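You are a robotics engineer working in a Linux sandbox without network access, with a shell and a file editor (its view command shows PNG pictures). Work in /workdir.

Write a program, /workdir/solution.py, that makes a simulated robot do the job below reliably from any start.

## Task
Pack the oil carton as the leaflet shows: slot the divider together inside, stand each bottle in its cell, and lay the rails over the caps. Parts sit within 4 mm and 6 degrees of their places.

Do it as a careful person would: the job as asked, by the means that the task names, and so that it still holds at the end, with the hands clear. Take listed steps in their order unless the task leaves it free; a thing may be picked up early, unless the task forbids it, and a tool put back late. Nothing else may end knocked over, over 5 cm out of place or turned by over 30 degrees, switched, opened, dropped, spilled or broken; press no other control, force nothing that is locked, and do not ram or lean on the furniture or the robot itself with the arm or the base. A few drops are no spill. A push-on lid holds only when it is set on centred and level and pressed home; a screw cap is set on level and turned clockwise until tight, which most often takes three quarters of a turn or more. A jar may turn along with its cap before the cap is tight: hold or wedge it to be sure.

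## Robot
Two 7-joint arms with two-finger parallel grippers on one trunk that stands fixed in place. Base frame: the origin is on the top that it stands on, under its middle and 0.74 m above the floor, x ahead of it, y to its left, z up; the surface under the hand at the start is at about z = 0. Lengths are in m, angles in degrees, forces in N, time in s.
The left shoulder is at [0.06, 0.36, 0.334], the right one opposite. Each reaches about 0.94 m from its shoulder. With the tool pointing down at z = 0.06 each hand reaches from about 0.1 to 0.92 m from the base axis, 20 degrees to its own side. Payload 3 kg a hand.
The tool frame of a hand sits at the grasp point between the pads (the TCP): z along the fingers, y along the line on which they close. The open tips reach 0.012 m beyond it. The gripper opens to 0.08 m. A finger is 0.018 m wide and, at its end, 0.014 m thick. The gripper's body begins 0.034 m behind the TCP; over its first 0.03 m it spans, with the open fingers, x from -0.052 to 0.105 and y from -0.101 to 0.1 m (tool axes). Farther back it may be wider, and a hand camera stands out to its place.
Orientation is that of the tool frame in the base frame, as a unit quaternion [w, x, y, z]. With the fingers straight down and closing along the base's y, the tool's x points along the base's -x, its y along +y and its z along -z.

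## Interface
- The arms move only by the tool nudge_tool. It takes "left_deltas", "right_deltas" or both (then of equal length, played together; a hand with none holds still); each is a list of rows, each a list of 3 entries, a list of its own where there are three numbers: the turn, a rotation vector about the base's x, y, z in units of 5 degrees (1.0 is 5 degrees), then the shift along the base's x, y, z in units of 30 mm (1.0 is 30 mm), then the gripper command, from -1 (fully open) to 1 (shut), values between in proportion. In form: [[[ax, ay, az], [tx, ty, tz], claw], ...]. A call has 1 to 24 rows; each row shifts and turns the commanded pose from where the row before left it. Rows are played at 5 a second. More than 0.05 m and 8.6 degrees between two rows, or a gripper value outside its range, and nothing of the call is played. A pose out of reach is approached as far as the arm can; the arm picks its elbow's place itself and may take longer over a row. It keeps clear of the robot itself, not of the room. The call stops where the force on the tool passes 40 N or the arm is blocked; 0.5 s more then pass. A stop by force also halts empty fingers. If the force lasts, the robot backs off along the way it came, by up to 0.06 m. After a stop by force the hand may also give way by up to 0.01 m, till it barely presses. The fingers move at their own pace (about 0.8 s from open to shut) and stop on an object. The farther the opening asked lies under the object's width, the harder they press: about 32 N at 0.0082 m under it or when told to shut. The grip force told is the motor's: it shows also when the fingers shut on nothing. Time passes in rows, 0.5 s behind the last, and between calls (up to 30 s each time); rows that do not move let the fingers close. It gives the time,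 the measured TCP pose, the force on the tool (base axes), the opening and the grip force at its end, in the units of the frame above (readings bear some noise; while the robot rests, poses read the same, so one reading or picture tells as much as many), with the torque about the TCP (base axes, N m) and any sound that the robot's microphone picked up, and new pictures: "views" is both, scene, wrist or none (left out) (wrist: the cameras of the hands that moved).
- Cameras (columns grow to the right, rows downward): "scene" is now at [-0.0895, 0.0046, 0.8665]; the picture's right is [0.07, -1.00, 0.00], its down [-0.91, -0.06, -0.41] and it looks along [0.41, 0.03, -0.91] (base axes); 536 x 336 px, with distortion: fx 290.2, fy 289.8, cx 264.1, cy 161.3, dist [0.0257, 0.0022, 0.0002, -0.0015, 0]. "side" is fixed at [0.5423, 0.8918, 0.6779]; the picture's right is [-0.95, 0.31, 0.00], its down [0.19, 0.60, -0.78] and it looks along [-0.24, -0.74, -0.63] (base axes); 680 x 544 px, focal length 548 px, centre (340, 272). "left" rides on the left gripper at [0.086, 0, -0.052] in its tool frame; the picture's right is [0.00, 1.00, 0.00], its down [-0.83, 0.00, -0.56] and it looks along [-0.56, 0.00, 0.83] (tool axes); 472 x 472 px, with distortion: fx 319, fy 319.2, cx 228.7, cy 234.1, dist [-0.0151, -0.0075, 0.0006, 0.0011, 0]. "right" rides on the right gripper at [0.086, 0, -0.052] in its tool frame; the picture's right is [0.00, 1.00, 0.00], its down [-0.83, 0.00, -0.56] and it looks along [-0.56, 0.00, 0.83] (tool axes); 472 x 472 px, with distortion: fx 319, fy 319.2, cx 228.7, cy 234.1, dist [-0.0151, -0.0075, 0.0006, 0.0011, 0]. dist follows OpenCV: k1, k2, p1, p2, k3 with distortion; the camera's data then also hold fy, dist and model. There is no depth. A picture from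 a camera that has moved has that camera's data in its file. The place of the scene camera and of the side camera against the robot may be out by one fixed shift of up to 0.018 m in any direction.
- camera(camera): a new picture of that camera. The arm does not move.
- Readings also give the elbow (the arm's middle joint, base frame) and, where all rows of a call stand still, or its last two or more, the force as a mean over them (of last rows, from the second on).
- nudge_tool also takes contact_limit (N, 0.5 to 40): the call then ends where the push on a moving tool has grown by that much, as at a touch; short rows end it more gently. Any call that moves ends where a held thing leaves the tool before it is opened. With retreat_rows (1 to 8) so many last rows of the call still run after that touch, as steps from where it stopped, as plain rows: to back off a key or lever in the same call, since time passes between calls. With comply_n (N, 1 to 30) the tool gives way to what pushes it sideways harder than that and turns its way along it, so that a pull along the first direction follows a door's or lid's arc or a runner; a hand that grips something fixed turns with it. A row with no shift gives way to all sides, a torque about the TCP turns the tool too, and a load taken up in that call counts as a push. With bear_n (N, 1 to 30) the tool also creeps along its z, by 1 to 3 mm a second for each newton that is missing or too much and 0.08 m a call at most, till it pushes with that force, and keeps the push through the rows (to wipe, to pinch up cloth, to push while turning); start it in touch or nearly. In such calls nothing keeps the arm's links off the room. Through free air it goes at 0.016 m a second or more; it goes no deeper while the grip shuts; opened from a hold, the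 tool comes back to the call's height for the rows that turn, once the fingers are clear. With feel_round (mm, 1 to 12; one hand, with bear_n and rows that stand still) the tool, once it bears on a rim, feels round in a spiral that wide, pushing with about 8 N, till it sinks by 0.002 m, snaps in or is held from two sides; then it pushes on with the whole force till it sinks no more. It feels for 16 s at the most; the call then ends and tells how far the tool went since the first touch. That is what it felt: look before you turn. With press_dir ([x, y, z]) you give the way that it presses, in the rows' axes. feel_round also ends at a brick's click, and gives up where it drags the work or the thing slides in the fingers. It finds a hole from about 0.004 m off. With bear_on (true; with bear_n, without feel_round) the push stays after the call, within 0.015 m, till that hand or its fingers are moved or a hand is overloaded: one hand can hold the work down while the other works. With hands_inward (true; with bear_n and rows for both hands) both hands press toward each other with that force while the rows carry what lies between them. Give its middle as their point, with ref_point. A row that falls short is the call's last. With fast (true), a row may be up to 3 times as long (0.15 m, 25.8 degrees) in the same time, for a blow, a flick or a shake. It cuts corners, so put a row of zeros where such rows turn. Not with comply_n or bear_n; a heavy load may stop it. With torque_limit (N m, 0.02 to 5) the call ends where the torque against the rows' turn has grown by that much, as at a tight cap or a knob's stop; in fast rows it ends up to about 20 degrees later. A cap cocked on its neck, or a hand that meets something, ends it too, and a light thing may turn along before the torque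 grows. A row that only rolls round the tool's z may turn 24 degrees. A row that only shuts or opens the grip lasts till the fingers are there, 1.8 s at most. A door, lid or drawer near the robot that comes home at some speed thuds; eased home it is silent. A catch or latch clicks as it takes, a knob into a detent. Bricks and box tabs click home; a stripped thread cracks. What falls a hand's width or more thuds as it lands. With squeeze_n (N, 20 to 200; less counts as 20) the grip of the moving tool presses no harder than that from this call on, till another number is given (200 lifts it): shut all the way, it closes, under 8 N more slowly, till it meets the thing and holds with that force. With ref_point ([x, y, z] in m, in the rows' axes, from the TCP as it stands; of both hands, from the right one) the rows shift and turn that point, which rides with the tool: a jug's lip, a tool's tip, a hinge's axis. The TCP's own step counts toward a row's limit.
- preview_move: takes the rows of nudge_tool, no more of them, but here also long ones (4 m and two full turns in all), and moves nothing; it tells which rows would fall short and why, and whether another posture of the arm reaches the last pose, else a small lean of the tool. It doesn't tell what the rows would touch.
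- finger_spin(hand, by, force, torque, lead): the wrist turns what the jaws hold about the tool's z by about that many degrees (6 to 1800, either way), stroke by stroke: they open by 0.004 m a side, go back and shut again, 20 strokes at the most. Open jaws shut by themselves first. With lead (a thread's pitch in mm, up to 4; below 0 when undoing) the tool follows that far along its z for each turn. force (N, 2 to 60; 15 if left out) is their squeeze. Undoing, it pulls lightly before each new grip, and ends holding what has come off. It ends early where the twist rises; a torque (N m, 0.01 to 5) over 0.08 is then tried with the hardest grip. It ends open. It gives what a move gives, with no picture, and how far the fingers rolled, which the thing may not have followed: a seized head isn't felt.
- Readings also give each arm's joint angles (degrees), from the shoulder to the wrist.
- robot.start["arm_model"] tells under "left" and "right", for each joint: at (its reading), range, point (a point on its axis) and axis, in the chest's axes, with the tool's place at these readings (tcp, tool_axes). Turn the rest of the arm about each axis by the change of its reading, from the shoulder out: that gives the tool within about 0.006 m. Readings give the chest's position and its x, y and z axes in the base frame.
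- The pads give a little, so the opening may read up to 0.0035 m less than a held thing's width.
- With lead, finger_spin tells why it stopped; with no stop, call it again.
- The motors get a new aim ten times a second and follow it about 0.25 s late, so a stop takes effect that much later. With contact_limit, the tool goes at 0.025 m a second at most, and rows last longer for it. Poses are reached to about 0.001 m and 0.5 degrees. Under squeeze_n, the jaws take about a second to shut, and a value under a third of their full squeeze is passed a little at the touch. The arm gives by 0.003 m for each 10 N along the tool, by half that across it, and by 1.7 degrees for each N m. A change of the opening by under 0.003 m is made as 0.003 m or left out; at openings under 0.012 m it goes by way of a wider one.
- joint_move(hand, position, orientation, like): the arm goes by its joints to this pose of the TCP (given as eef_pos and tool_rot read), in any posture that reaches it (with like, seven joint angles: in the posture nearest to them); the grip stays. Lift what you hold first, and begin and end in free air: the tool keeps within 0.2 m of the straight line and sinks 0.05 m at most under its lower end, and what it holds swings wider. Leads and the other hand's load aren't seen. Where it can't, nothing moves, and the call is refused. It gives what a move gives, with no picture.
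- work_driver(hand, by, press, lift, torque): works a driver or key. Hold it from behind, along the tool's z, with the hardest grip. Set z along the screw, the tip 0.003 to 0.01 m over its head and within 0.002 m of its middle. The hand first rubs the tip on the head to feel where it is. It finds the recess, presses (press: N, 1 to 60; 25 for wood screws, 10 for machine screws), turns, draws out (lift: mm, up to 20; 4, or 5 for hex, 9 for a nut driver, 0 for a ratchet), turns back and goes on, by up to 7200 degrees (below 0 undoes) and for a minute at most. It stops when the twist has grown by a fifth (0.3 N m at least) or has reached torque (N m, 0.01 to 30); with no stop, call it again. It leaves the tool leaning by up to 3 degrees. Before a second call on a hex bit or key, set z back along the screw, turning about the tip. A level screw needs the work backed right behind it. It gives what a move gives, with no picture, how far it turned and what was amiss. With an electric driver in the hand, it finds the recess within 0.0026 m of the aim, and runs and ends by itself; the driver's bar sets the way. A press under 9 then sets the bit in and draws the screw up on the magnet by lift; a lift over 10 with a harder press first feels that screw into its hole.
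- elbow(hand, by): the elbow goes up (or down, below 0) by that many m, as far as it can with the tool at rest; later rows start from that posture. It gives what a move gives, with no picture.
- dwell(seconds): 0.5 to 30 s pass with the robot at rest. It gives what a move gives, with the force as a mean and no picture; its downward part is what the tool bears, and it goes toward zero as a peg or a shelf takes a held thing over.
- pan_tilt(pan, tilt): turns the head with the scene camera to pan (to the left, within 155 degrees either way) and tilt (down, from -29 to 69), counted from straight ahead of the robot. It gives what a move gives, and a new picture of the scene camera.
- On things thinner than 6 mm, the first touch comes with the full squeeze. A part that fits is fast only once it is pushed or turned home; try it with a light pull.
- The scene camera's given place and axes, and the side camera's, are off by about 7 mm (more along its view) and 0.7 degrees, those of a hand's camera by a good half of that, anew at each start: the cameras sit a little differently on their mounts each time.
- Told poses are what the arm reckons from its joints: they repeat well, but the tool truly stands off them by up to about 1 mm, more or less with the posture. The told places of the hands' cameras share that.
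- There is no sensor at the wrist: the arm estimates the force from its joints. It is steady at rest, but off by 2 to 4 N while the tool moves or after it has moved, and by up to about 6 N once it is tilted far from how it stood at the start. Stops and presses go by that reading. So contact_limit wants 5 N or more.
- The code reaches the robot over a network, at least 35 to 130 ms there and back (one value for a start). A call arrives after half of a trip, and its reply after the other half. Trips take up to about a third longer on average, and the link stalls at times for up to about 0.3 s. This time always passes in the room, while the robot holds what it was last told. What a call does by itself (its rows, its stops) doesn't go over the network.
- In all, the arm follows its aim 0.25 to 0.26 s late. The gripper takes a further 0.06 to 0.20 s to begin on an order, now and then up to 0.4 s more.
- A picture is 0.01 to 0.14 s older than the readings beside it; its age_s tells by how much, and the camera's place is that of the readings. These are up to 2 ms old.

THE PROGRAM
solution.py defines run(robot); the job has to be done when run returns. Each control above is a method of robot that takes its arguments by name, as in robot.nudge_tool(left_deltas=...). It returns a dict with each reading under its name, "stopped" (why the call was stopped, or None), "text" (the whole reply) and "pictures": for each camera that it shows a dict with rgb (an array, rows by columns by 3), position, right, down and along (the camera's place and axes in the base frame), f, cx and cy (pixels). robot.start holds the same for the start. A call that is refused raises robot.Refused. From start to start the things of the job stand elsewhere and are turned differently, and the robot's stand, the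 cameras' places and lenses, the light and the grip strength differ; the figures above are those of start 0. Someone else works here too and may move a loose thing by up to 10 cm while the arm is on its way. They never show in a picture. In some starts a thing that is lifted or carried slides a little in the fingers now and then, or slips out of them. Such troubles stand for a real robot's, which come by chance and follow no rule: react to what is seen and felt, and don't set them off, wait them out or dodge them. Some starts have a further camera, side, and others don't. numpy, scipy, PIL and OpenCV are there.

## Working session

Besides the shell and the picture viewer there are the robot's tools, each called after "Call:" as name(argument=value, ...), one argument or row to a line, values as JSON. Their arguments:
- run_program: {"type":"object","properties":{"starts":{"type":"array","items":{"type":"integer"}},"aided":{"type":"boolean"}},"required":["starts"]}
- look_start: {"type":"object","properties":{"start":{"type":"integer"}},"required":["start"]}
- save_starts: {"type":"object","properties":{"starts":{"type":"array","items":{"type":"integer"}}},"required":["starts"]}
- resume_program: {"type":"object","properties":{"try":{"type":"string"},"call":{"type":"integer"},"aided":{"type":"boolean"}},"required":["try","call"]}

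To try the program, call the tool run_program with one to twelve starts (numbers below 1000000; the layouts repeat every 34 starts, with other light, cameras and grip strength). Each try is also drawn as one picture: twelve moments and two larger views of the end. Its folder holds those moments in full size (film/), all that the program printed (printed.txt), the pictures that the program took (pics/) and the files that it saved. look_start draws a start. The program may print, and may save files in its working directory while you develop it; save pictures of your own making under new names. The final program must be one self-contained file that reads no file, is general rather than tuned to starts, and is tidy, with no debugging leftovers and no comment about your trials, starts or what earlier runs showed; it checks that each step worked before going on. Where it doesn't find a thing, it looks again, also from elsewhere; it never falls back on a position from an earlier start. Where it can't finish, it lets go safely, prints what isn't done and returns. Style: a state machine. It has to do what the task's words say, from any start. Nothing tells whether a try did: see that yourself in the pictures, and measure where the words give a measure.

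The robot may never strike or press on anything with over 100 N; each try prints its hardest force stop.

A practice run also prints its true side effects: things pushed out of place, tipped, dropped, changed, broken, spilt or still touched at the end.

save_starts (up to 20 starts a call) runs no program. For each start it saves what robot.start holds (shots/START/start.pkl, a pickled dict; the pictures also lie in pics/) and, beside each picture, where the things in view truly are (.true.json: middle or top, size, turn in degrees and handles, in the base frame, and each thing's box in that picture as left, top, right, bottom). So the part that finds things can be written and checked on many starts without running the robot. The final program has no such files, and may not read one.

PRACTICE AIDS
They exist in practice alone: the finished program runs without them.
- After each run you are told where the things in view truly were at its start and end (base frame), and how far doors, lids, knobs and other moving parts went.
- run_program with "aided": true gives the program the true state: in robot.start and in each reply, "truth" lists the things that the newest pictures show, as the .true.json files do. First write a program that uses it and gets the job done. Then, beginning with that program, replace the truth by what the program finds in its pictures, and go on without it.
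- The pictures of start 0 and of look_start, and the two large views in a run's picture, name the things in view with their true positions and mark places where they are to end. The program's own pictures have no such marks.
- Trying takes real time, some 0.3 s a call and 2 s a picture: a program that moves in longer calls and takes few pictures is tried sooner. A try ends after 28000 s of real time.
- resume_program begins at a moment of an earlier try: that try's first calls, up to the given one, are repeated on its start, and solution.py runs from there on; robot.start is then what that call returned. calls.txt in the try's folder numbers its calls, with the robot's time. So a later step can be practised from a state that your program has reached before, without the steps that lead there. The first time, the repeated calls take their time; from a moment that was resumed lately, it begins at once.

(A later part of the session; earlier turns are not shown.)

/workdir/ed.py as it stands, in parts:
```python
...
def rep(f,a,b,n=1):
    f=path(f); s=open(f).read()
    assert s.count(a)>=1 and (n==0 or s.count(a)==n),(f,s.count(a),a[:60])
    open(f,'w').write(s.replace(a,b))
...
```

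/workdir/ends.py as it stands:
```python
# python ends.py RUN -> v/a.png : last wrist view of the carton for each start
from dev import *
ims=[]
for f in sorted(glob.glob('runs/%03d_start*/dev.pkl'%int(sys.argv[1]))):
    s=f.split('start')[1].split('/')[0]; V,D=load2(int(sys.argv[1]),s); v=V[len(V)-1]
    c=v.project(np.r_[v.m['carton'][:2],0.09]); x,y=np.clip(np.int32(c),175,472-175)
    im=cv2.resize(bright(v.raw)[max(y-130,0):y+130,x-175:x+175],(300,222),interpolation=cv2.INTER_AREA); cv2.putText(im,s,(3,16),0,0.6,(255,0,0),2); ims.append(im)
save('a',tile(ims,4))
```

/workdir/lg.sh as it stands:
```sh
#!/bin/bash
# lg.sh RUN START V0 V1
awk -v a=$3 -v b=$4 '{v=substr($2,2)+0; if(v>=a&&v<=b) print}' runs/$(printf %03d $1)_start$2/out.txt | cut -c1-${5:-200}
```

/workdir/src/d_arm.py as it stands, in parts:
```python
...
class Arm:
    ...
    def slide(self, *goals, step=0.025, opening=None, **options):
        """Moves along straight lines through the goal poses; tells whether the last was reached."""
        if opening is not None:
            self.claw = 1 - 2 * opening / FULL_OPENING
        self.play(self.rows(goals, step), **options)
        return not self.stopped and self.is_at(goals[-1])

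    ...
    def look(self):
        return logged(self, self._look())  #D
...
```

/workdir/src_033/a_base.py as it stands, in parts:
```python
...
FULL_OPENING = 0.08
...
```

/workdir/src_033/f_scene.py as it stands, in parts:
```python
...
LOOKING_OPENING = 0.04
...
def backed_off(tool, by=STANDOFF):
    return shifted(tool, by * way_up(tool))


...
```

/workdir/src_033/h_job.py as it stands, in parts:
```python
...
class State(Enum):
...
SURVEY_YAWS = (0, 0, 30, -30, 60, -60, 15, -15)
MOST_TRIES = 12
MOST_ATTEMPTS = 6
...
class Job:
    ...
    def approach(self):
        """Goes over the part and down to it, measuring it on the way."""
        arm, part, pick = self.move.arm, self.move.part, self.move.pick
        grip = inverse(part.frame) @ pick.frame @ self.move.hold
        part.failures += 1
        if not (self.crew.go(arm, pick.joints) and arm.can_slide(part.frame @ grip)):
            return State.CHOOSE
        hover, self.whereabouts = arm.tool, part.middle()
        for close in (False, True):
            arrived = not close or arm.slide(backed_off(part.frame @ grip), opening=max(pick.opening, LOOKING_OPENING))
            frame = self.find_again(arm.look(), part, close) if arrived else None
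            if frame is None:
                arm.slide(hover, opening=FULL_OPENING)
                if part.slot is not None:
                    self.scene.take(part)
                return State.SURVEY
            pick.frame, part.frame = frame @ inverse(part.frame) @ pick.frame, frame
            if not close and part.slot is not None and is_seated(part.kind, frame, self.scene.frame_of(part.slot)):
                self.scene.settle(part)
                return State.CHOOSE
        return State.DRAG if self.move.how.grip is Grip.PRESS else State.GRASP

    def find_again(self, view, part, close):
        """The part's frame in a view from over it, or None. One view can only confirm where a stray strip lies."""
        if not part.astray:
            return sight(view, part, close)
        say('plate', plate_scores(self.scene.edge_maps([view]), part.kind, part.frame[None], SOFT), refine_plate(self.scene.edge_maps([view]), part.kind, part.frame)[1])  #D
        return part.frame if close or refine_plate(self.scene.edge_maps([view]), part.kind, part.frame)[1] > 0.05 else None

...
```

```bash
cd /workdir && export OMP_NUM_THREADS=1 && python ev.py 33 | cut -c1-700 && python ends.py 33 && cp -r src src_034
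```

```text
272 v9:survey:bbbbgggglloooorrrsss v92:stop(orange nudge_tool {'stopped': 'stopped in row 4 (right hand): the held thing left the tool; the commanded pose i) v92:LOST orange [ 334.5 -270.5 156.8] 0.0 v94:SURVEY v105:aside:orange

273 v9:survey:bbbbgggglloooorrrsss v98:aside:orange v122:aside:rail

274 v9:survey:bbbbgggglloooorrrsss v76:aside:green v77:SURVEY v83:aside:green v84:SURVEY v90:aside:green v91:SURVEY v97:aside:green v98:SURVEY v104:aside:green v148:aside:rail v150:sight:rail[-2.45, 57.18, -0.47] v150:SURVEY

275 v9:survey:bbbbggggllooorrrsss v25:stop(short touch) v42:stop(blue nudge_tool {'stopped': 'stopped in row 6 (left hand): the held thing left the tool; the commanded pose is) v42:LOST blue [371.7 -69.1 205.8] 0.0 v44:SURVEY v50:aside:blue v52:stop(blue touch) v52:SURVEY v58:aside:blue v84:sight:blue[0.94, 0.0, 4.59] v126:aside:orange v147:held:rail[1.0, -0.19, -2.45, 0.54]

276 v9:survey:bbbbgggglloooorrrsss v58:aside:blue v105:stop(orange nudge_tool {'stopped': 'stopped in row 4 (right hand): the held thing left the tool; the commanded pose i) v105:LOST orange [ 85.5 -197.9 161.3] 0.0 v107:SURVEY

277 v9:survey:bbbbgggglloooorrrsss v69:stop(green nudge_tool {'stopped': 'stopped in row 6 (right hand): the held thing left the tool; the commanded pose i) v69:LOST green [ 607.6 -291.7 205.4] 0.0 v71:SURVEY v87:aside:green v113:stop(orange nudge_tool {'stopped': 'stopped in row 6 (left hand): the held thing left the tool; the commanded pose is) v113:LOST orange [ 277.4 -321.5 203.7] 0.0 v115:SURVEY v121:aside:orange v154:aside:rail v158:held:rail[0.89, -0.33, -2.96, 1.85] v159:held:rail[0.88, -2.2, -6.92, 6.49] v160:held:rail[0.88, -2.25, -7.18, 6.65]

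278 v9:survey:bbbgggglloooorrrsss v60:NO PLAN blue 0 v60:SURVEY v76:stop(green nudge_tool {'stopped': 'stopped in row 5 (right hand): the held thing left the tool; the commanded pose i) v76:LOST green [ 414. -128.4 183.1] 0.0 v78:SURVEY v101:aside:green v120:held:orange[0.99, 0.16, -2.02, 0.93] v146:aside:rail v155:held:rail[0.91, -0.67, -3.61, 2.04] v156:held:rail[0.91, -0.56, -2.83, 1.75] v159:held:rail[1.0, -0.49, -2.62, 1.28]

279 v9:survey:bbbbgggglloooorrrsss v74:aside:green

280 v9:survey:bbbbgggglloooorrrsss v25:stop(short touch) v83:held:orange[0.5, 0.0, 0.0, 0.0]

281 v9:survey:bbbbgggglloooorrrsss

282 v9:survey:bbbbgggglloooorrrsss v64:stop(green nudge_tool {'stopped': 'stopped in row 5 (left hand): the held thing left the tool; the commanded pose is) v64:LOST green [478.3 62.5 182.1] 0.0 v66:SURVEY v91:stop(green touch)

283 v9:survey:bbbbgggglloooorrrsss v68:aside:green v122:aside:rail
```

View /workdir/v/a.png

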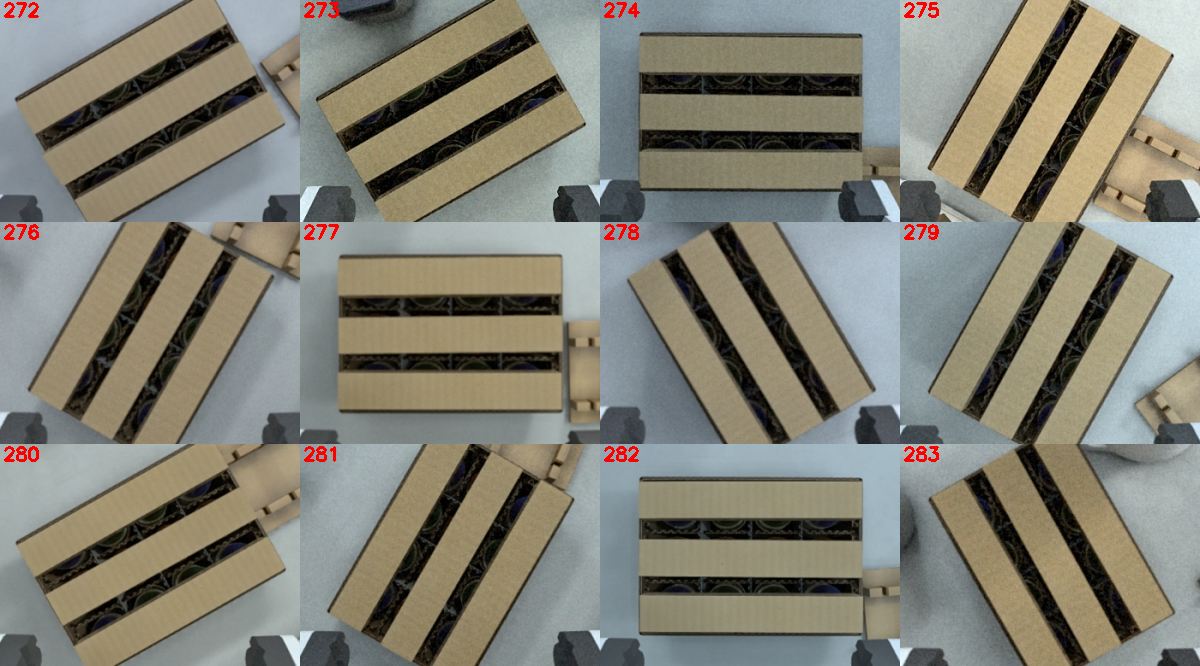

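```bash
cd /workdir && ./lg.sh 33 274 75 110 230; echo; ./lg.sh 33 275 42 62 230
```

```text
#269 v75 shifts 0.2859 1.0
#269 v75 held 1.0 [0. 0. 0.] [0. 0. 0.] 21.3
#269 v75 carton True [-0.17 -0.05  0.07] 0.98 0.88 [-0.18 -0.05  0.08] 0.98
#271 v75 at seat [1.13 0.52 0.81] [ 0.07 -0.18  0.3 ]
#275 v76 carton True [ 0.12  0.21 -0.06] 0.98 0.91 [ 0.13  0.21 -0.06] 0.98
#275 v76 sight green 1.0 [0.5  0.37 0.  ] [0. 0. 0.]
#275 v76 -- CHOOSE
#275 v76 plan green right 12.3 PROPER hold 5 [  64.91 -225.05] [ 56. -19.  17. 165.  13.  94.   2.] [ 0.4  -0.35]
#278 v77 sight green 1.0 [-0.3  -0.55  0.  ] [0. 0. 0.]
#279 v77 NOTE nudge_tool {'right hand out of reach, approached as far as the arm can': "row 3 (row 3: the arm would meet the robot's body; short by 0.005 m and 0.0 degrees)"}
#280 v77 -- SURVEY
#293 v83 find_carton [ 0.31  0.02 90.08] 0.97
#293 v83 -- LOCATE
#293 v83 fallen orange [ 504. -328.  348.] 0.56 1 0.18
#293 v83 fallen orange [ 596. -352.  168.] 0.55 1 0.24
#293 v83 fallen orange [272. 580.  12.] 0.52 2 0.17
#293 v83 fallen orange [368. 596.  12.] 0.52 2 0.26
#293 v83 fallen orange [280. 412.   0.] 0.5 3 0.33
#293 v83 fallen orange [180. 404.  12.] 0.48 3 0.16
#293 v83 fallen orange [724. 108.  84.] 0.42 1 0.31
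#293 v83 fallen orange [ 400. -244.  264.] 0.41 2 0.27
#293 v83 fallen orange [ 504. -248.    0.] 0.41 1 0.42
#293 v83 survey [312.45  21.1   90.08] [419.07 233.33  -1.1 ] [ 0.53  0.02 -0.02] 0.752 goooorrr
#293 v83 -- CHOOSE
#293 v83 plan green right 14.5 PROPER hold 5 [  65.15 -224.97] [ 56. -19.  17. 164.  13.  94.   2.] [ 0.4  -0.35]
#294 v83 route right 2 [-38.2 -39.1 -11.8 141.1  -7.4  77.6 -25.8] [ 56.24 -18.57  16.71 164.49  13.15  93.64   2.33]
#298 v84 sight green 1.0 [-0.38 -0.68  0.  ] [0. 0. 0.]
#299 v84 NOTE nudge_tool {'right hand out of reach, approached as far as the arm can': "row 3 (row 3: the arm would meet the robot's body; short by 0.006 m and 0.0 degrees)"}
#300 v84 -- SURVEY
#313 v90 find_carton [ 0.31  0.02 90.11] 0.96
#313 v90 -- LOCATE
#313 v90 fallen orange [ 596. -352.  348.] 0.55 2 0.27
#313 v90 fallen orange [272. 580.  12.] 0.54 2 0.16
#313 v90 fallen orange [368. 596.  12.] 0.53 2 0.34
#313 v90 fallen orange [ 504. -328.  348.] 0.51 2 0.18
#313 v90 fallen orange [280. 412.   0.] 0.49 3 0.32
#313 v90 fallen orange [180. 404. 180.] 0.48 3 0.19
#313 v90 fallen orange [ 404. -276.  120.] 0.44 2 0.27
#313 v90 fallen orange [ 404. -208.   84.] 0.42 2 0.26
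#313 v90 survey [312.64  21.23  90.11] [419.07 233.33  -1.1 ] [ 0.53  0.02 -0.02] 0.752 goooorrr
#313 v90 -- CHOOSE
#313 v90 plan green right 16.5 PROPER hold 5 [  65.22 -224.92] [ 56. -19.  17. 164.  13.  94.   2.] [ 0.4  -0.35]
#314 v90 route right 2 [-38.2 -38.9 -11.7 141.   -7.5  77.7 -25.9] [ 56.24 -18.56  16.7  164.48  13.14  93.63   2.33]
#318 v91 sight green 1.0 [-0.44 -0.71  0.  ] [0. 0. 0.]
#319 v91 NOTE nudge_tool {'right hand out of reach, approached as far as the arm can': "row 3 (row 3: the arm would meet the robot's body; short by 0.006 m and 0.0 degrees)"}
#320 v91 -- SURVEY
#333 v97 find_carton [ 0.31  0.02 90.04] 0.97
#333 v97 -- LOCATE
#333 v97 fallen orange [ 596. -352.  348.] 0.55 2 0.29
#333 v97 fallen orange [272. 580.  12.] 0.52 2 0.17
#333 v97 fallen orange [ 504. -328.  348.] 0.52 2 0.1
#333 v97 fallen orange [368. 596.  12.] 0.52 2 0.3
#333 v97 fallen orange [180. 404. 180.] 0.5 3 0.24
#333 v97 fallen orange [276. 416.  12.] 0.48 2 0.26
#333 v97 fallen orange [ 404. -276.  120.] 0.43 2 0.31
#333 v97 fallen orange [ 404. -208.   84.] 0.41 2 0.26
#333 v97 survey [312.83  21.01  90.04] [419.07 233.33  -1.1 ] [ 0.53  0.02 -0.02] 0.752 goooorrr
#333 v97 -- CHOOSE
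#333 v97 plan green right 18.5 PROPER hold 5 [  65.35 -225.16] [ 56. -19.  17. 165.  13.  94.   2.] [ 0.4  -0.35]
#334 v97 route right 2 [-38.2 -39.2 -11.6 141.2  -7.5  77.5 -25.8] [ 56.19 -18.59  16.71 164.51  13.12  93.64   2.3 ]
#338 v98 sight green 1.0 [-0.71 -0.54  0.  ] [0. 0. 0.]
#339 v98 NOTE nudge_tool {'right hand out of reach, approached as far as the arm can': "row 3 (row 3: the arm would meet the robot's body; short by 0.005 m and 0.0 degrees)"}
#340 v98 -- SURVEY
#353 v104 find_carton [ 0.31  0.02 90.08] 0.97
#353 v104 -- LOCATE
#353 v104 fallen orange [ 504. -328.  348.] 0.54 1 0.16
#353 v104 fallen orange [ 596. -352.  168.] 0.54 1 0.23
#353 v104 fallen orange [272. 580.  12.] 0.53 2 0.14
#353 v104 fallen orange [368. 596.  12.] 0.53 2 0.25
#353 v104 fallen orange [280. 412.   0.] 0.49 3 0.31
#353 v104 fallen orange [180. 404.  12.] 0.48 3 0.17
#353 v104 fallen orange [724. 108.  84.] 0.42 1 0.26
#353 v104 fallen orange [ 400. -244.  264.] 0.42 3 0.26
#353 v104 fallen orange [ 504. -248.    0.] 0.41 1 0.45
#353 v104 fallen orange [732. -76. 180.] 0.4 1 0.24
#353 v104 survey [312.75  20.98  90.08] [419.07 233.33  -1.1 ] [ 0.53  0.02 -0.02] 0.752 goooorrr
#353 v104 -- CHOOSE
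#353 v104 plan green right 20.5 PROPER hold 5 [  65.56 -225.39] [ 56. -19.  17. 165.  13.  94.   2.] [ 0.4  -0.35]
#354 v104 route right 2 [-38.3 -39.  -11.7 141.   -7.4  77.6 -26. ] [ 56.14 -18.62  16.72 164.53  13.08  93.65   2.27]
#357 v104 NOTE preview_move {'right hand would fall short': "row 5 (row 5: the arm would meet the robot's body; short by 0.016 m and 0.0 degrees; no clear posture reaches the last pose from here; it does with the tool turned by [-
#357 v104 -- CHOOSE
#357 v104 plan green right 22.6 PROPER hold 5 [  65.56 -225.39] [ 47. -21.  18. 167.  19.  94.   5.] [ 0.4  -0.35]
#359 v104 NOTE preview_move {'right hand would fall short': "row 3, 4, 5, 6 (row 3: the arm would meet the robot's body; short by 0.02 m and 0.0 degrees; no clear posture reaches the last pose from here; it does with the tool turn
#359 v104 -- CHOOSE
#359 v104 plan green right 24.8 PROPER hold 5 [  65.56 -225.39] [ 64. -17.  18. 163.   8.  94.  -1.] [ 0.4  -0.35]
#362 v105 sight green 1.0 [-0.68 -0.06  0.  ] [0. 0. 0.]
#364 v106 sight green 0.98 [-0.02 -0.01  0.  ] [0. 0. 0.]
#367 v106 grip [-0.65  0.14  0.47] 0.0213
#371 v107 -- SET_DOWN
#372 v108 shifts 0.4281 1.0
#372 v108 held 1.0 [0. 0. 0.] [0. 0. 0.] 21.3
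#377 v108 -- CHOOSE
#377 v108 plan green right 2.7 PROPER hold 0 [ 400. -350.] [  1. -19.  -0. 158.   3.  51.  13.] slot
#380 v109 sight green 1.0 [-0.4  -0.65  0.  ] [0. 0. 0.]
#382 v110 sight green 1.0 [-0.17  0.    0.  ] [0. 0. 0.]
#385 v110 grip [ 0.37 -0.06  0.37] 0.0213

#144 v42 NOTE nudge_tool {'stopped': 'stopped in row 6 (left hand): the held thing left the tool; the commanded pose is now the measured one', 'stopped in row 6 (left hand)': 'the held thing left the tool; the commanded pose is no
#144 v42 -- LOST
#144 v42 LOST blue [371.7 -69.1 205.8] 0.0
#148 v44 -- SURVEY
#148 v44 route left 2 [ 39.8   5.7  14.2 129.4  -1.7  45.3 -35.1] [-39.5  -38.97 -10.67 141.1   -6.84  77.46 -26.35]
#163 v50 find_carton [0.37 0.07 1.51] 0.87
#163 v50 -- LOCATE
#163 v50 fallen blue [440. -40.  24.] 0.62 4 0.7
#163 v50 fallen green [680. 780. 180.] 0.41 1 0.12
#163 v50 fallen orange [380. 456.   0.] 0.57 2 0.31
#163 v50 fallen orange [280. 464.   0.] 0.56 2 0.16
#163 v50 fallen orange [ 328. -412.  216.] 0.5 2 0.27
#163 v50 fallen orange [388. 392.   0.] 0.49 3 0.26
#163 v50 fallen orange [288. 392.   0.] 0.47 3 0.14
#163 v50 fallen orange [ 404. -352.   36.] 0.46 2 0.29
#163 v50 fallen orange [724. 144.  84.] 0.43 1 0.22
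#163 v50 fallen orange [ 396. -244.  264.] 0.43 3 0.23
#163 v50 survey [368.77  68.92   1.51] [368.61 254.8    4.6 ] [0.53 0.05 1.94] 0.754 bbbbggggoooorrr
#163 v50 -- CHOOSE
#163 v50 plan blue left 5.1 PRESS hold 32 [393.51 -61.38] [ 40.  18.  10. 117.  -8.  60. -10.] [ 0.32 -0.1 ]
#166 v51 sight blue 0.76 [ 0.   -0.97 -0.35] [-0.23  0.    0.  ]
#168 v52 sight blue 0.64 [ 0.    0.24 -0.09] [ 0.16  0.   -0.  ]
#168 v52 -- DRAG
#170 v52 NOTE nudge_tool {'stopped': "stopped in row 10 (left hand): the force on the tool changed by as much as was asked; the commanded pose now lies on the row's line, as far along as the tool got", 'stopped in row 10 (left han
#170 v52 sunk 3.1716
#173 v52 -- SURVEY
#173 v52 route left 2 [ 43.   16.8  14.8 120.4  -7.1  58.4  -2.2] [-39.5  -38.97 -10.67 141.1   -6.84  77.46 -26.35]
#188 v58 find_carton [0.37 0.07 1.59] 0.93
#188 v58 -- LOCATE
#188 v58 fallen blue [368. -76.  24.] 0.72 4 0.78
#188 v58 fallen orange [380. 456.   0.] 0.56 2 0.26
#188 v58 fallen orange [276. 460. 180.] 0.52 2 0.29
#188 v58 fallen orange [388. 392.   0.] 0.51 3 0.26
#188 v58 fallen orange [288. 392.   0.] 0.49 3 0.14
#188 v58 fallen orange [ 328. -412.  216.] 0.48 2 0.23
#188 v58 fallen orange [328. 460.   0.] 0.46 2 0.16
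#188 v58 fallen orange [ 404. -352.   36.] 0.45 3 0.33
#188 v58 fallen orange [720. 128.  84.] 0.41 0 None
#188 v58 fallen orange [ 388. -244.  276.] 0.4 2 0.23
#188 v58 survey [368.6   69.08   1.59] [368.61 254.8    4.6 ] [0.53 0.05 1.94] 0.754 bbbbggggoooorrr
#188 v58 -- CHOOSE
#188 v58 plan blue right 16.8 ACROSS hold 17 [324.75 -95.64] [ 34.  -3.   9. 156.  35.  27. -15.] [ 0.45 -0.47]
#192 v59 sight blue 0.77 [ 0.    0.38 -0.74] [ 0.44  0.   -0.  ]
#194 v60 sight blue 0.67 [ 0.   -0.33  0.18] [-0.12  0.    0.  ]
#197 v60 grip [ 0.46 -0.    0.24] 0.0392
#201 v61 -- SET_DOWN
#207 v62 -- CHOOSE
#207 v62 plan blue right 2.8 PROPER hold 1 [477.36 -88.47] [ 25.   2.   8. 137.  -0.  41. -12.] slot
```

```bash
cd /workdir && cat > p.py <<'EOF'
from ed import *
rep('h_job.py','''            arrived = not close or arm.slide(backed_off(part.frame @ grip), opening=max(pick.opening, LOOKING_OPENING))
            frame = self.find_again(arm.look(), part, close) if arrived else None
            if frame is None:
''','''            if close and not arm.slide(backed_off(part.frame @ grip), opening=max(pick.opening, LOOKING_OPENING)):
                touched = arm.stopped
                arm.barred.append(pick.joints)
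                arm.slide(hover, opening=FULL_OPENING)
                return State.SURVEY if touched else State.CHOOSE
            frame = self.find_again(arm.look(), part, close)
            if frame is None:
''')
rep('h_job.py','MOST_TRIES = 12','MOST_TRIES = 16')
EOF
python p.py; sed -n 1,250p src/c_find.py
```

```text
# ---------------------------------------------------------------- finding the parts

# How far a part may shift (x, y, z) and turn (about x, y, z) from where it is expected.
STANDING = (0.01, 0.01, 0, 0, 0, 0)
LYING = (0.02, 0.02, 0, 0, 0, 8)
PERCHED = (0.005, 0.005, 0.004, 3, 4, 3)
SHIFTED = (0.003, 0.0004, 0.003, 0, 0, 0)
SLID = (0.003, 0.0004, 0.003, 0.3, 5, 0.4)
SWUNG = (0, 0.0004, 0, 0.3, 5, 0.4)

# How far, in pixels, edges are sought in the rounds of a fit.
NEAR = (4, 2, 2)
FAR = (14, 8, 4, 2, 2)


def ring(radius, z, count=24):
    angles = np.linspace(0, 2 * np.pi, count, endpoint=False)
    return np.stack([radius * np.cos(angles), radius * np.sin(angles), np.full(count, z)], -1)


def box_corners(size):
    return lattice((-size[0] / 2, size[0] / 2), (-size[1] / 2, size[1] / 2), (0, size[2]))


def bottle_hull():
    return np.vstack([ring(BOTTLE_RADIUS, 0), ring(BOTTLE_RADIUS, BOTTLE_SHOULDER), ring(CAP_RADIUS, BOTTLE_HEIGHT)])


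def arc(radius, z, angles, way):
    """Points and tangents on a level circle; way is 1 for anticlockwise and -1 for clockwise."""
    c, s = np.cos(angles), np.sin(angles)
    return np.stack([radius * c, radius * s, z + 0 * c], -1), way * np.stack([-s, c, 0 * c], -1)


def joined(*curves):
    return tuple(np.vstack(part) for part in zip(*curves))


def grazing(radius, eye):
    """The bearing of the point eye from the z axis, and how far round a cylinder it sees to either side."""
    return np.arctan2(eye[1], eye[0]), np.arccos(min(1.0, radius / np.hypot(*eye[:2])))


def flanks(radius, bottom, top, eye):
    """The two straight sides of a cylinder's silhouette."""
    facing, graze = grazing(radius, eye)
    left, right = (radius * np.array([np.cos(facing + a), np.sin(facing + a)]) for a in (-graze, graze))
    return segments([((*left, top), (*left, bottom)), ((*right, bottom), (*right, top))], 0.003, 0.003)


def cap_outline(eye):
    """Silhouette of the cap of a bottle that stands at the origin, seen from the point eye."""
    facing, graze = grazing(CAP_RADIUS, eye)
    angles = np.linspace(-np.pi, np.pi, 40, endpoint=False)
    top, bottom = BOTTLE_HEIGHT - 0.0006, BOTTLE_HEIGHT - CAP_HEIGHT + 0.0003
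    rims = [arc(CAP_RADIUS - 0.0003, z, facing + angles[(np.abs(angles) < graze) == near], np.sign(eye[2] - z))
            for z, near in ((bottom, eye[2] > bottom), (top, eye[2] < top))]
    return joined(*rims) if graze < 1.2 else joined(*rims, flanks(CAP_RADIUS, bottom, top, eye))


def body_outlines(view, tint, eye, pixels):
    """A bottle's body: the edges of its white label and its flanks or, from steeply above, its shoulder."""
    facing = np.arctan2(eye[1], eye[0]) + np.linspace(-0.9, 0.9, 16)
    out = np.hypot(*eye[:2]) / BOTTLE_RADIUS
    if out < 1.8:
        yield Outline(view, tint, *arc(BOTTLE_RADIUS, BOTTLE_SHOULDER * (out < 1.1), facing, 1), pixels, 0.015)
        return
    yield Outline(view, view.whiteness, *joined(*(arc(BOTTLE_RADIUS, z, facing, way) for z, way in zip(LABEL, (1, -1)))), pixels)
    if out > 4:
        bands = (0, LABEL[0]), (LABEL[1], BOTTLE_SHOULDER)
        yield Outline(view, tint, *joined(*(flanks(BOTTLE_RADIUS, *band, eye) for band in bands)), pixels, 0.015, tolerance=1.5)


def rail_outline(width):
    corners = np.array([(1, 1, 2), (-1, 1, 2), (-1, -1, 2), (1, -1, 2)]) * (RAIL[0], width, RAIL[2]) / 2
    lines = list(zip(corners, np.roll(corners, -1, 0)))
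    return joined(segments(lines[0::2], 0.006, 0.004), segments(lines[1::2], 0.002, 0.004))


def fit_part(views, kind, frame, spread, radii, held=False):
    """Fits the frame of a bottle or a rail. A held one shifts and turns in the tool's axes.

    A bottle is fitted by its cap, and by its body too where it may have turned or is seen from the side.
    """
    pivot = views[0].tool if held else frame if kind == "rail" else pose(frame[:3, 3])
    local = inverse(pivot) @ frame
    loose = np.flatnonzero(spread)
    tints = [view.tint("card" if kind == "rail" else kind) for view in views]

    def frame_at(x):
        move = np.zeros(6)
        move[loose] = x
        return pivot @ pose(move[:3], turn(move[3:])) @ local

    def outlines(x):
        for view, tint in zip(views, tints):
            def pixels(at, points, view=view):
                return view.project(apply(frame_at(at), points))
            eye = apply(inverse(frame_at(x)), view.camera[:3, 3])
            if kind == "rail":
                yield Outline(view, tint, *rail_outline(view.opening + PAD_GIVE if held else RAIL[1]), pixels, 0.025, tolerance=2.3)
            else:
                bottle = [Outline(view, tint, *cap_outline(eye), pixels, 0.025)]
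                if any(spread[3:]) or eye[2] - BOTTLE_HEIGHT < 0.5 * np.hypot(*eye[:2]):
                    bottle += body_outlines(view, tint, eye, pixels)
                tolerance = max(1.0, 0.0005 * view.focal[0] / np.linalg.norm(eye - BOTTLE_HEIGHT * UP))
                yield from (replace(outline, tolerance=tolerance * outline.tolerance) for outline in bottle)

    fit = fit_outlines(outlines, np.zeros(len(loose)), np.array(spread)[loose], radii)
    return replace(fit, x=frame_at(fit.x))


def laid(kind, spot):
    """Frame of a strip or a bottle that lies on the table along the spot's yaw, with its middle over the spot."""
    if kind in STRIP_LENGTH:
        return spot_pose(spot, STRIP_THICKNESS / 2) @ pose((0, STRIP_HEIGHT / 2, 0), turn([90, 0, 0]))
    return spot_pose(spot, BOTTLE_RADIUS) @ pose((-BOTTLE_HEIGHT / 2, 0, 0), turn([0, 90, 0]))


def is_upright(frame):
    return frame[2, 2] > 0.7


def fit_bottle(view, colour, frame):
    """Frame and score of a bottle that stands or lies near the given frame."""
    spread = STANDING if is_upright(frame) else LYING
    fit = max((fit_part([view], colour, frame, spread, radii) for radii in (NEAR, FAR)), key=lambda fit: fit.support)
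    return fit.x, fit.support


def bare_share(view, frame, end=0.093):
    """The share of the top of a rail at the frame, as far along it as end, that does not show even card."""
    points = apply(frame, lattice(np.linspace(-0.093, end, 32), (-0.008, 0.008), (RAIL[2],)))
    tints = sample(view.tint("card"), view.project(points))[view.sees(points)]
    return np.mean(np.abs(tints - np.median(tints)) > 0.5 * np.median(tints)) if len(tints) > 12 else 1


def fit_rail(view, frame, spread):
    """Frame and score of a rail that lies near the given frame or some way off along it."""
    def scored(along, radii):
        fit = fit_part([view], "rail", frame @ pose((along, 0, 0)), spread, radii)
        return fit.x, fit.support - 3 * bare_share(view, fit.x) - 0.1 * (along != 0)

    found = [scored(0, NEAR), scored(0, FAR)]
    if max(score for _, score in found) < 0.9:
        found += [scored(side * along, FAR) for along in np.arange(0.008, 0.09, 0.008) for side in (-1, 1)]
    return max(found, key=lambda item: item[1])


def fit_held(view, kind, in_hand, spread, search=False):
    """Frame in the tool and score of a held bottle or rail. With search, it may have slid and turned far."""
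    def fit_from(frame, radii=(10, 5, 3, 2)):
        return fit_part([view], kind, frame, spread, radii, held=True)

    def score(fit):
        pads = apply(inverse(fit.x), view.tool[:3, 3])[0]
        return fit.support - (2 * bare_share(view, fit.x, max(pads - 0.01, -0.08)) if kind == "rail" else 0)

    fits = [fit_from(view.tool @ in_hand, radii) for radii in ((3, 2, 2), FAR)]
    if search and max(map(score, fits)) < 0.85:
        fits += [fit_from(view.tool @ pose((0, 0, depth), turn([0, pitch, 0])) @ in_hand)
                 for depth, pitch in lattice((0, 0.006), range(-30, 31, 6))]
    near = len(fits)
    if search and kind == "rail" and max(map(score, fits)) < 0.85:
        in_line = max(fits, key=lambda fit: fit.support).x
        fits += [fit_from(in_line @ pose((along, 0, 0))) for along in np.arange(-0.015, 0.09, 0.003)]
    merits = [score(fit) * min(1, fit.seen.mean() / max(fits[0].seen.mean(), 0.1)) - 0.06 * (i > 0) - 0.08 * (i >= near) for i, fit in enumerate(fits)]
    best = fits[np.argmax(merits)]
    return inverse(view.tool) @ best.x, score(best)


def find_bottles(all_views, plan, z=0.0, fallen=()):
    """Upright bottles that stand at height z, as (colour, frame), the surest first. fallen ones are given alike."""
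    radius = np.hypot(*plan.kernel(0.017))
    disc, rim = radius < 0.0095, (radius > 0.0125) & (radius < 0.016)
    found = []
    for colour in COLOURS:
        views = [view.without([apply(frame, bottle_hull()) for kind, frame in fallen if kind == colour]) for view in all_views]
        total, count = np.zeros((2,) + plan.x.shape)
        for view in views:
            top, shown = plan.lay(view, view.tint(colour), z + BOTTLE_HEIGHT)
            shoulder, _ = plan.lay(view, view.tint(colour), z + BOTTLE_SHOULDER + 0.005)
            score = np.minimum(plan.mean(top, disc) - 0.5 * np.maximum(plan.mean(top, rim), 0), 5 * plan.mean(shoulder, disc))
            shown = plan.mean(shown, radius < 0.013) > 0.99
            total, count = total + score * shown, count + shown
        score = total / np.maximum(count, 1)
        for at in plan.peaks(score, 0.4, 0.03, 6):
            place = np.array([plan.x[at], plan.y[at]])
            seeing = [view for view in views if view.sees(np.r_[place, z + BOTTLE_HEIGHT])] or views
            fits = [fit_part([view], colour, pose((*place, z)), STANDING, NEAR) for view in seeing]
            frames = [fit.x for fit in fits if fit.support > 0.6]
            if len(frames) >= len(fits) / 2:
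                found.append((score[at] + len(frames) / len(fits), colour, np.mean(frames, axis=0)))
    return [item[1:] for item in sorted(found, key=lambda item: -item[0])]


def best_turned(plan, yaws, score_at, floor, apart, most):
    """Spots at which a template scores best, over the given yaws."""
    best, best_yaw = np.full(plan.x.shape, -np.inf), np.zeros(plan.x.shape)
    for yaw in yaws:
        score = score_at(yaw)
        best_yaw[score > best] = yaw
        best = np.maximum(best, score)
    return [(np.array([plan.x[at], plan.y[at], best_yaw[at]]), best[at]) for at in plan.peaks(best, floor, apart, most)]


def blend(plan, views, feature, z):
    """Mean of a feature over the views at height z, and where any of them shows the grid."""
    laid = [plan.lay(view, feature(view), z) for view in views]
    count = sum(shown.astype(np.float32) for _, shown in laid)
    return sum(values * shown for values, shown in laid) / np.maximum(count, 1), count > 0


def inside(u, v, length, width):
    return (np.abs(u) < length / 2) & (np.abs(v) < width / 2)


def find_fallen(views, plan):
    """Bottles that lie on their side, as (colour, frame)."""
    found = []
    for colour in COLOURS:
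        tinted, _ = blend(plan, views, lambda view: np.clip(view.tint(colour) / 0.15, 0, 1), BOTTLE_RADIUS)

        def score_at(yaw):
            u, v = plan.kernel(0.07, yaw)
            up = u + BOTTLE_HEIGHT / 2
            bottle = inside(u, v, BOTTLE_HEIGHT, 2 * np.where(up < BOTTLE_SHOULDER, BOTTLE_RADIUS, CAP_RADIUS))
            label = bottle & (up > LABEL[0]) & (up < LABEL[1])
            halo = inside(u, v, BOTTLE_HEIGHT + 0.024, 0.06) & ~bottle
            return plan.mean(tinted, bottle & ~label) - plan.mean(tinted, halo | label)

        for spot, score in best_turned(plan, range(0, 360, 12), score_at, 0.4, 0.05, 20):
            frame = laid(colour, spot)
            seeing = [view for view in views if view.sees(apply(frame, bottle_hull())).mean() > 0.7]
            fit = fit_part(seeing, colour, frame, LYING, (6, 4, 2, 2)) if seeing else None
            say('fallen', colour, spot * MM, round(score, 2), len(seeing), fit and round(fit.support, 2))  #D
            if fit is not None and fit.support > 0.6:
                found.append((colour, fit.x))
    return found


def find_carton(views, plan, last_seen=None):
    """The carton's spot: the best fit of its outline where it was last seen or at a large brown or dark patch; or None."""
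    spots = [] if last_seen is None else [last_seen]
    for feature in (View.brown, View.solid):
        patches, shown = blend(plan, views, feature, CARTON[2] * 0.8)
        patches = np.where(shown, patches, 0.5)

        def score_at(yaw):
```

```bash
cd /workdir && sed -n 250,480p src/c_find.py
```

```text
        def score_at(yaw):
            u, v = plan.kernel(0.16, yaw)
            body = inside(u, v, *CARTON[:2])
            return plan.mean(patches, body) - plan.mean(patches, inside(u, v, *CARTON[:2] + 0.04) & ~body)

        spots += [spot for spot, _ in best_turned(plan, range(0, 180, 5), score_at, 0.25, 0.03, 4)]
    found = []
    for spot in spots:
        seeing = [view for view in views if view.sees(apply(spot_pose(spot), box_corners(CARTON))).mean() > 0.45]
        if seeing:
            spot = fit_carton(seeing, spot, (24, 16, 10, 6, 3), (0.03, 0.03, 10)).x
            found.append((spot, np.mean([fit_carton([view], spot).support for view in seeing])))
    spot, support = max(found, key=lambda item: item[1], default=(None, 0))
    say('find_carton', spot, round(support, 2))  #D
    return spot if support > 0.45 else None


def cleared(view, image, hulls):
    """The image with nothing left where the convex bodies show."""
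    mask = np.ones_like(image)
    for hull in hulls:
        view.hide(hull, mask)
    return image * mask


def find_rails(views, plan, known):
    """Frames of rails that lie on the table, away from the known things' hulls, the surest first."""
    card, shown = blend(plan, views, lambda v: cleared(v, np.clip(v.tint("card") / 0.6, 0, 1) * v.brown(), known), RAIL[2])
    card = np.where(shown, card, 0.5)

    def score_at(yaw):
        u, v = plan.kernel(0.115, yaw)
        top = inside(u, v, *RAIL[:2] - 0.003)
        halo = inside(u, v, *RAIL[:2] + 0.03) & ~inside(u, v, *RAIL[:2] + 0.008)
        return plan.mean(card, top) - plan.mean(card, halo)

    found = []
    for spot, score in best_turned(plan, range(0, 180, 3), score_at, 0.5, 0.04, 12):
        seeing = [view for view in views if view.sees(apply(spot_pose(spot), box_corners(RAIL))).mean() > 0.45]
        if seeing and not any(inside(*apply(inverse(frame), (*spot[:2], 0))[:2], *RAIL[:2] + 0.01) for frame in found):
            fit = fit_part(seeing, "rail", spot_pose(spot), LYING, (10, 6, 3, 2))
            if score + fit.support > 1.35:
                found.append(fit.x)
    return found


def find_rack(views, plan, known):
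    """Rough spot of the rack: brown strips beside grey ones, away from the known things' hulls."""
    brown, _ = blend(plan, views, lambda view: cleared(view, view.brown(), known), 0.04)
    solid, _ = blend(plan, views, lambda view: cleared(view, view.solid(), known), 0.04)

    def score_at(yaw):
        u, v = plan.kernel(0.17, yaw)
        long, short = inside(u, v - 0.052, 0.205, 0.05), inside(u, v + 0.03, 0.144, 0.1)
        halo = inside(u, v, 0.25, 0.21) & ~inside(u, v - 0.052, 0.215, 0.07) & ~inside(u, v, 0.16, 0.18)
        return np.minimum(plan.mean(brown, long), plan.mean(solid, short)) - plan.mean(solid, halo)

    found = best_turned(plan, range(-180, 180, 6), score_at, 0.4, 0.1, 1)
    return found[0][0] if found else None


def flute_scores(view, kind, frames, reach, masked=True):
    """How well the flutes on a strip's top edge match the picture.

    The flutes are a wave with a crest at the strip's middle. Rows of the result belong to
    the frames, columns to lengthwise shifts of up to reach.
    """
    n, r = round(STRIP_LENGTH[kind] / 2 / FLUTE_STEP), round(reach / FLUTE_STEP)
    period = round(FLUTE_PITCH[kind] / FLUTE_STEP) | 1
    x = np.arange(-n - r - period, n + r + period + 1) * FLUTE_STEP
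    crests = frames[:, :3] @ (*FLUTE_CREST, STRIP_HEIGHT, 1)
    pixels = view.project(crests[:, None] + x[:, None] * frames[:, None, :3, 0])
    light = sample(view.log_light, pixels)
    seen = np.float32(cv2.blur(sample(view.free if masked else np.ones_like(view.free), pixels), (period, 1)) > 0.99)
    ripple = cv2.blur(light - cv2.blur(light, (period, 1)), (3, 1)) * seen
    ripple /= np.sqrt(cv2.blur(ripple ** 2, (period, 1)) + 0.08 ** 2)
    x = np.arange(-n, n + 1) * FLUTE_STEP
    fluted = np.float32([np.abs(x[:, None] - [at for at, z in SLOTS[kind] if z]).min(1, initial=1) > 0.005])
    wave = fluted * np.float32(np.cos(2 * np.pi * x / FLUTE_PITCH[kind]))
    score = 2 * cv2.filter2D(ripple, -1, wave) - 0.4 * cv2.filter2D(seen, -1, fluted)
    return score[:, n + period:-n - period] / fluted.sum()


def moved_frames(frame, moves):
    """The strip's frame after moves (lengthwise, sideways, up, pitch, yaw) about the middle of its top edge."""
    steps = np.tile(np.eye(4), (len(moves), 1, 1))
    steps[:, :3, :3] = turn(np.c_[np.zeros(len(moves)), moves[:, 3:]])
    steps[:, :3, 3] = moves[:, :3] + STRIP_HEIGHT * (UP - steps[:, :3, 2])
    return frame @ steps


def fit_strip(view, kind, frame, reach, masked=True):
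    """The strip's frame within reach (lengthwise, sideways, up, pitch, yaw) of the given one, and its score."""
    steps = np.array([0.0007, 0.001, 0.8, 0.5])
    counts = np.ceil(np.array(reach[1:]) / steps)
    move = np.zeros(4)
    for _ in range(5):
        moves = move + lattice(*(np.arange(-c, c + 1) for c in counts)) * steps
        frames = moved_frames(frame, np.insert(moves, 0, 0, axis=1))
        scores = np.vstack([flute_scores(view, kind, batch, reach[0], masked)
                            for batch in np.array_split(frames, len(frames) // 500 + 1)])
        rows, best = np.arange(len(moves)), scores[:, 1:-1].argmax(1) + 1
        shift, rise = summit(*(scores[rows, best + k] for k in (-1, 0, 1)))
        i = (scores[rows, best] + rise).argmax()
        move, counts, steps = moves[i], np.minimum(counts, 2), steps / 2
    return frames[i] @ pose(((best[i] + shift[i] - scores.shape[1] // 2) * FLUTE_STEP, 0, 0)), scores[i, best[i]] + rise[i]


def fit_gripped_strip(view, kind, in_hand):
    """Frame in the tool and score of a strip that is held either way round, near the frame in_hand."""
    found = []
    for way in (spot_pose((0, 0, 0)), spot_pose((0, 0, 180))):
        frame, score = fit_strip(view, kind, view.tool @ in_hand @ way, (0.0025, 0, 0.007, 7, 0), masked=False)
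        found.append((inverse(view.tool) @ frame @ way, score))
    return max(found, key=lambda item: item[1])


def track_strip(reference, start, view, kind, guess):
    """A held strip's frame in the tool, and the match, by comparing its top edge with how it showed at start."""
    x = np.arange(-STRIP_LENGTH[kind] / 2 - 0.001, STRIP_LENGTH[kind] / 2 + 0.001, FLUTE_STEP)
    edge = np.stack(np.broadcast_arrays(x, np.array([[-0.0008], [0.0], [0.0008]]), STRIP_HEIGHT), -1)

    def ripples(seen_by, frames):
        pixels = seen_by.project(edge.reshape(-1, 3) @ frames[:, :3, :3].swapaxes(1, 2) + frames[:, None, :3, 3],
                                 camera_mount(seen_by.eye.error)).reshape(-1, len(x), 2)
        light = sample(seen_by.log_light, pixels)
        seen = cv2.blur(sample(np.ones_like(seen_by.log_light), pixels), (15, 1)) > 0.99
        return ((light - cv2.blur(light, (15, 1))) * seen).reshape(len(frames), -1), seen.reshape(len(frames), -1)

    template, known = ripples(reference, start[None])
    kept = known.reshape(3, -1).any(0)
    x, edge, template = x[kept], edge[:, kept], template.reshape(3, -1)[:, kept].ravel()

    def best_of(moves):
        frames = moved_frames(guess, np.insert(moves, (1, 3), 0, axis=1))
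        values, seen = ripples(view, frames)
        match = values @ template / np.sqrt((values ** 2).sum(1) * ((seen + 0.2 * ~seen) @ template ** 2) + 1e-9)
        return moves[match.argmax()], frames[match.argmax()], match.max()

    def from_flute(flute):
        steps = np.array([FLUTE_PITCH[kind] / 7, 0.0015, 1.5])
        move, _, _ = best_of(lattice(7 * flute + np.arange(-3, 4), range(-6, 7), range(-8, 9)) * steps)
        for halving in range(1, 7):
            move, frame, match = best_of(move + lattice(range(-2, 3), range(-3, 4), range(-3, 4)) * steps / 2 ** halving)
        return frame, match - 0.05 * abs(flute)

    return max(map(from_flute, (0, -1, 1)), key=lambda found: found[1])


def summit(before, peak, after):
    """Place and extra height of the top of the parabola through three values."""
    slope = (after - before) / 2
    place = np.clip(-slope / np.minimum(before - 2 * peak + after, -1e-9), -1, 1)
    return place, slope * place / 2


def rack_frame(spot, index):
    return spot_pose(spot, RACK_TOP - STRIP_HEIGHT) @ pose((0, (index - 2) * RACK_PITCH, 0))


def fit_rack(view, spot, indices, reach=0.04, turn_reach=14):
    """The rack's spot from the strips that stand in it, upright or leaning a little, and how clearly they show."""
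    step = 0.0007
    r, pitch = round(reach / step), round(RACK_PITCH / step)
    best = (-np.inf, spot)
    for yaw in spot[2] + np.arange(-turn_reach, turn_reach + 0.1, 0.7):
        total = 0
        for kind in {RACK_ORDER[i] for i in indices}:
            rows = [(i - 2) * pitch for i in indices if RACK_ORDER[i] == kind]
            frames = np.tile(rack_frame((*spot[:2], yaw), 2), (max(rows) - min(rows) + 2 * r + 1, 1, 1))
            frames[:, :3, 3] += np.arange(min(rows) - r, max(rows) + r + 1)[:, None] * step * frames[0, :3, 1]
            scores = flute_scores(view, kind, frames, reach)
            scores = np.maximum(scores, 0.7 * cv2.dilate(scores, np.ones((13, 1))))
            total = total + sum(scores[row - min(rows):][:2 * r + 1] for row in rows) / len(indices)
        j, i = np.unravel_index(total.argmax(), total.shape)
        if total[j, i] > best[0]:
            centre = apply(spot_pose((*spot[:2], yaw)), ((i - total.shape[1] // 2) * FLUTE_STEP, (j - r) * step, 0))
            best = (total[j, i], np.r_[centre[:2], yaw])
    return best[1], best[0]


def leaflet_frame(spot):
    """Frame at the middle of the leaflet's foot: x up its face, z out of it."""
    return spot_pose(spot, LEAFLET_FOOT) @ pose(axes=turn([0, -LEAFLET_LEAN, 0]))


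def find_leaflet(views):
    """Fit of the spot of the leaflet's foot: roughly by its three by three brown drawings, then by its outline."""
    plan = Plan((0.40, -0.45), (0.62, 0.45), 0.008)
    feet = np.stack([plan.x, plan.y, 0 * plan.x], -1)[..., None, :]
    browns = [cv2.blur(view.brown(), (15, 15)) for view in views]
    rows, columns = (0.047, 0.132, 0.215), (-0.135, 0, 0.135)
    gaps = list(itertools.product(rows, (-0.2, -0.068, 0.068, 0.2))) + list(itertools.product((0.002, 0.095), columns))

    def brownness(yaw, places):
        points = feet + apply(leaflet_frame((0, 0, yaw)), [(u, y, 0) for u, y in places])
        total = count = 0
        for view, brown in zip(views, browns):
            pixels = view.project(points)
            shown = sample(view.free, pixels)
            total, count = total + (sample(brown, pixels) * shown).sum(-1), count + shown.sum(-1)
        return total / (count + 2)

    def score_at(yaw):
        return brownness(yaw, itertools.product(rows, columns)) - brownness(yaw, gaps)

    corners = np.array([(1, 0.5, 0), (0, 0.5, 0), (0, -0.5, 0), (1, -0.5, 0)]) * (*LEAFLET, 0)
    edges = segments(list(zip(corners, np.roll(corners, -1, 0))), 0.012, 0.01)
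    outlines = [Outline(view, view.tint("paper"), *edges, lambda at, points, v=view: v.project(apply(leaflet_frame(at), points)),
                        0.015, tolerance=2.5) for view in views]
    fits = [fit_outlines(lambda _: outlines, spot, (0.03, 0.03, 6), (14, 8, 4, 3, 2))
            for spot, _ in best_turned(plan, range(-20, 21, 4), score_at, -1, 0.06, 4)]
    return max(fits, key=lambda fit: fit.support)


def find_wall(views, leaflet):
    """How far ahead the wall stands, from the shadow line along its foot on both sides of the leaflet."""
    plan = Plan((0.62, -0.7), (0.80, 0.7), 0.002)
    total = count = 0
    for view in views:
        light, shown = plan.lay(view, view.log_light, 0)
        shown = shown[:, 4:] & shown[:, :-4] & (np.abs(plan.y[:, 4:] - leaflet[1]) > 0.3)
        total, count = total + (np.clip(light[:, 4:] - light[:, :-4], -0.2, 0.2) * shown).sum(0), count + shown.sum(0)
    rise = total / (count + 50)
    return plan.x[0, rise.argmax()] if rise.max() > 0.05 else NEAREST_WALL
```

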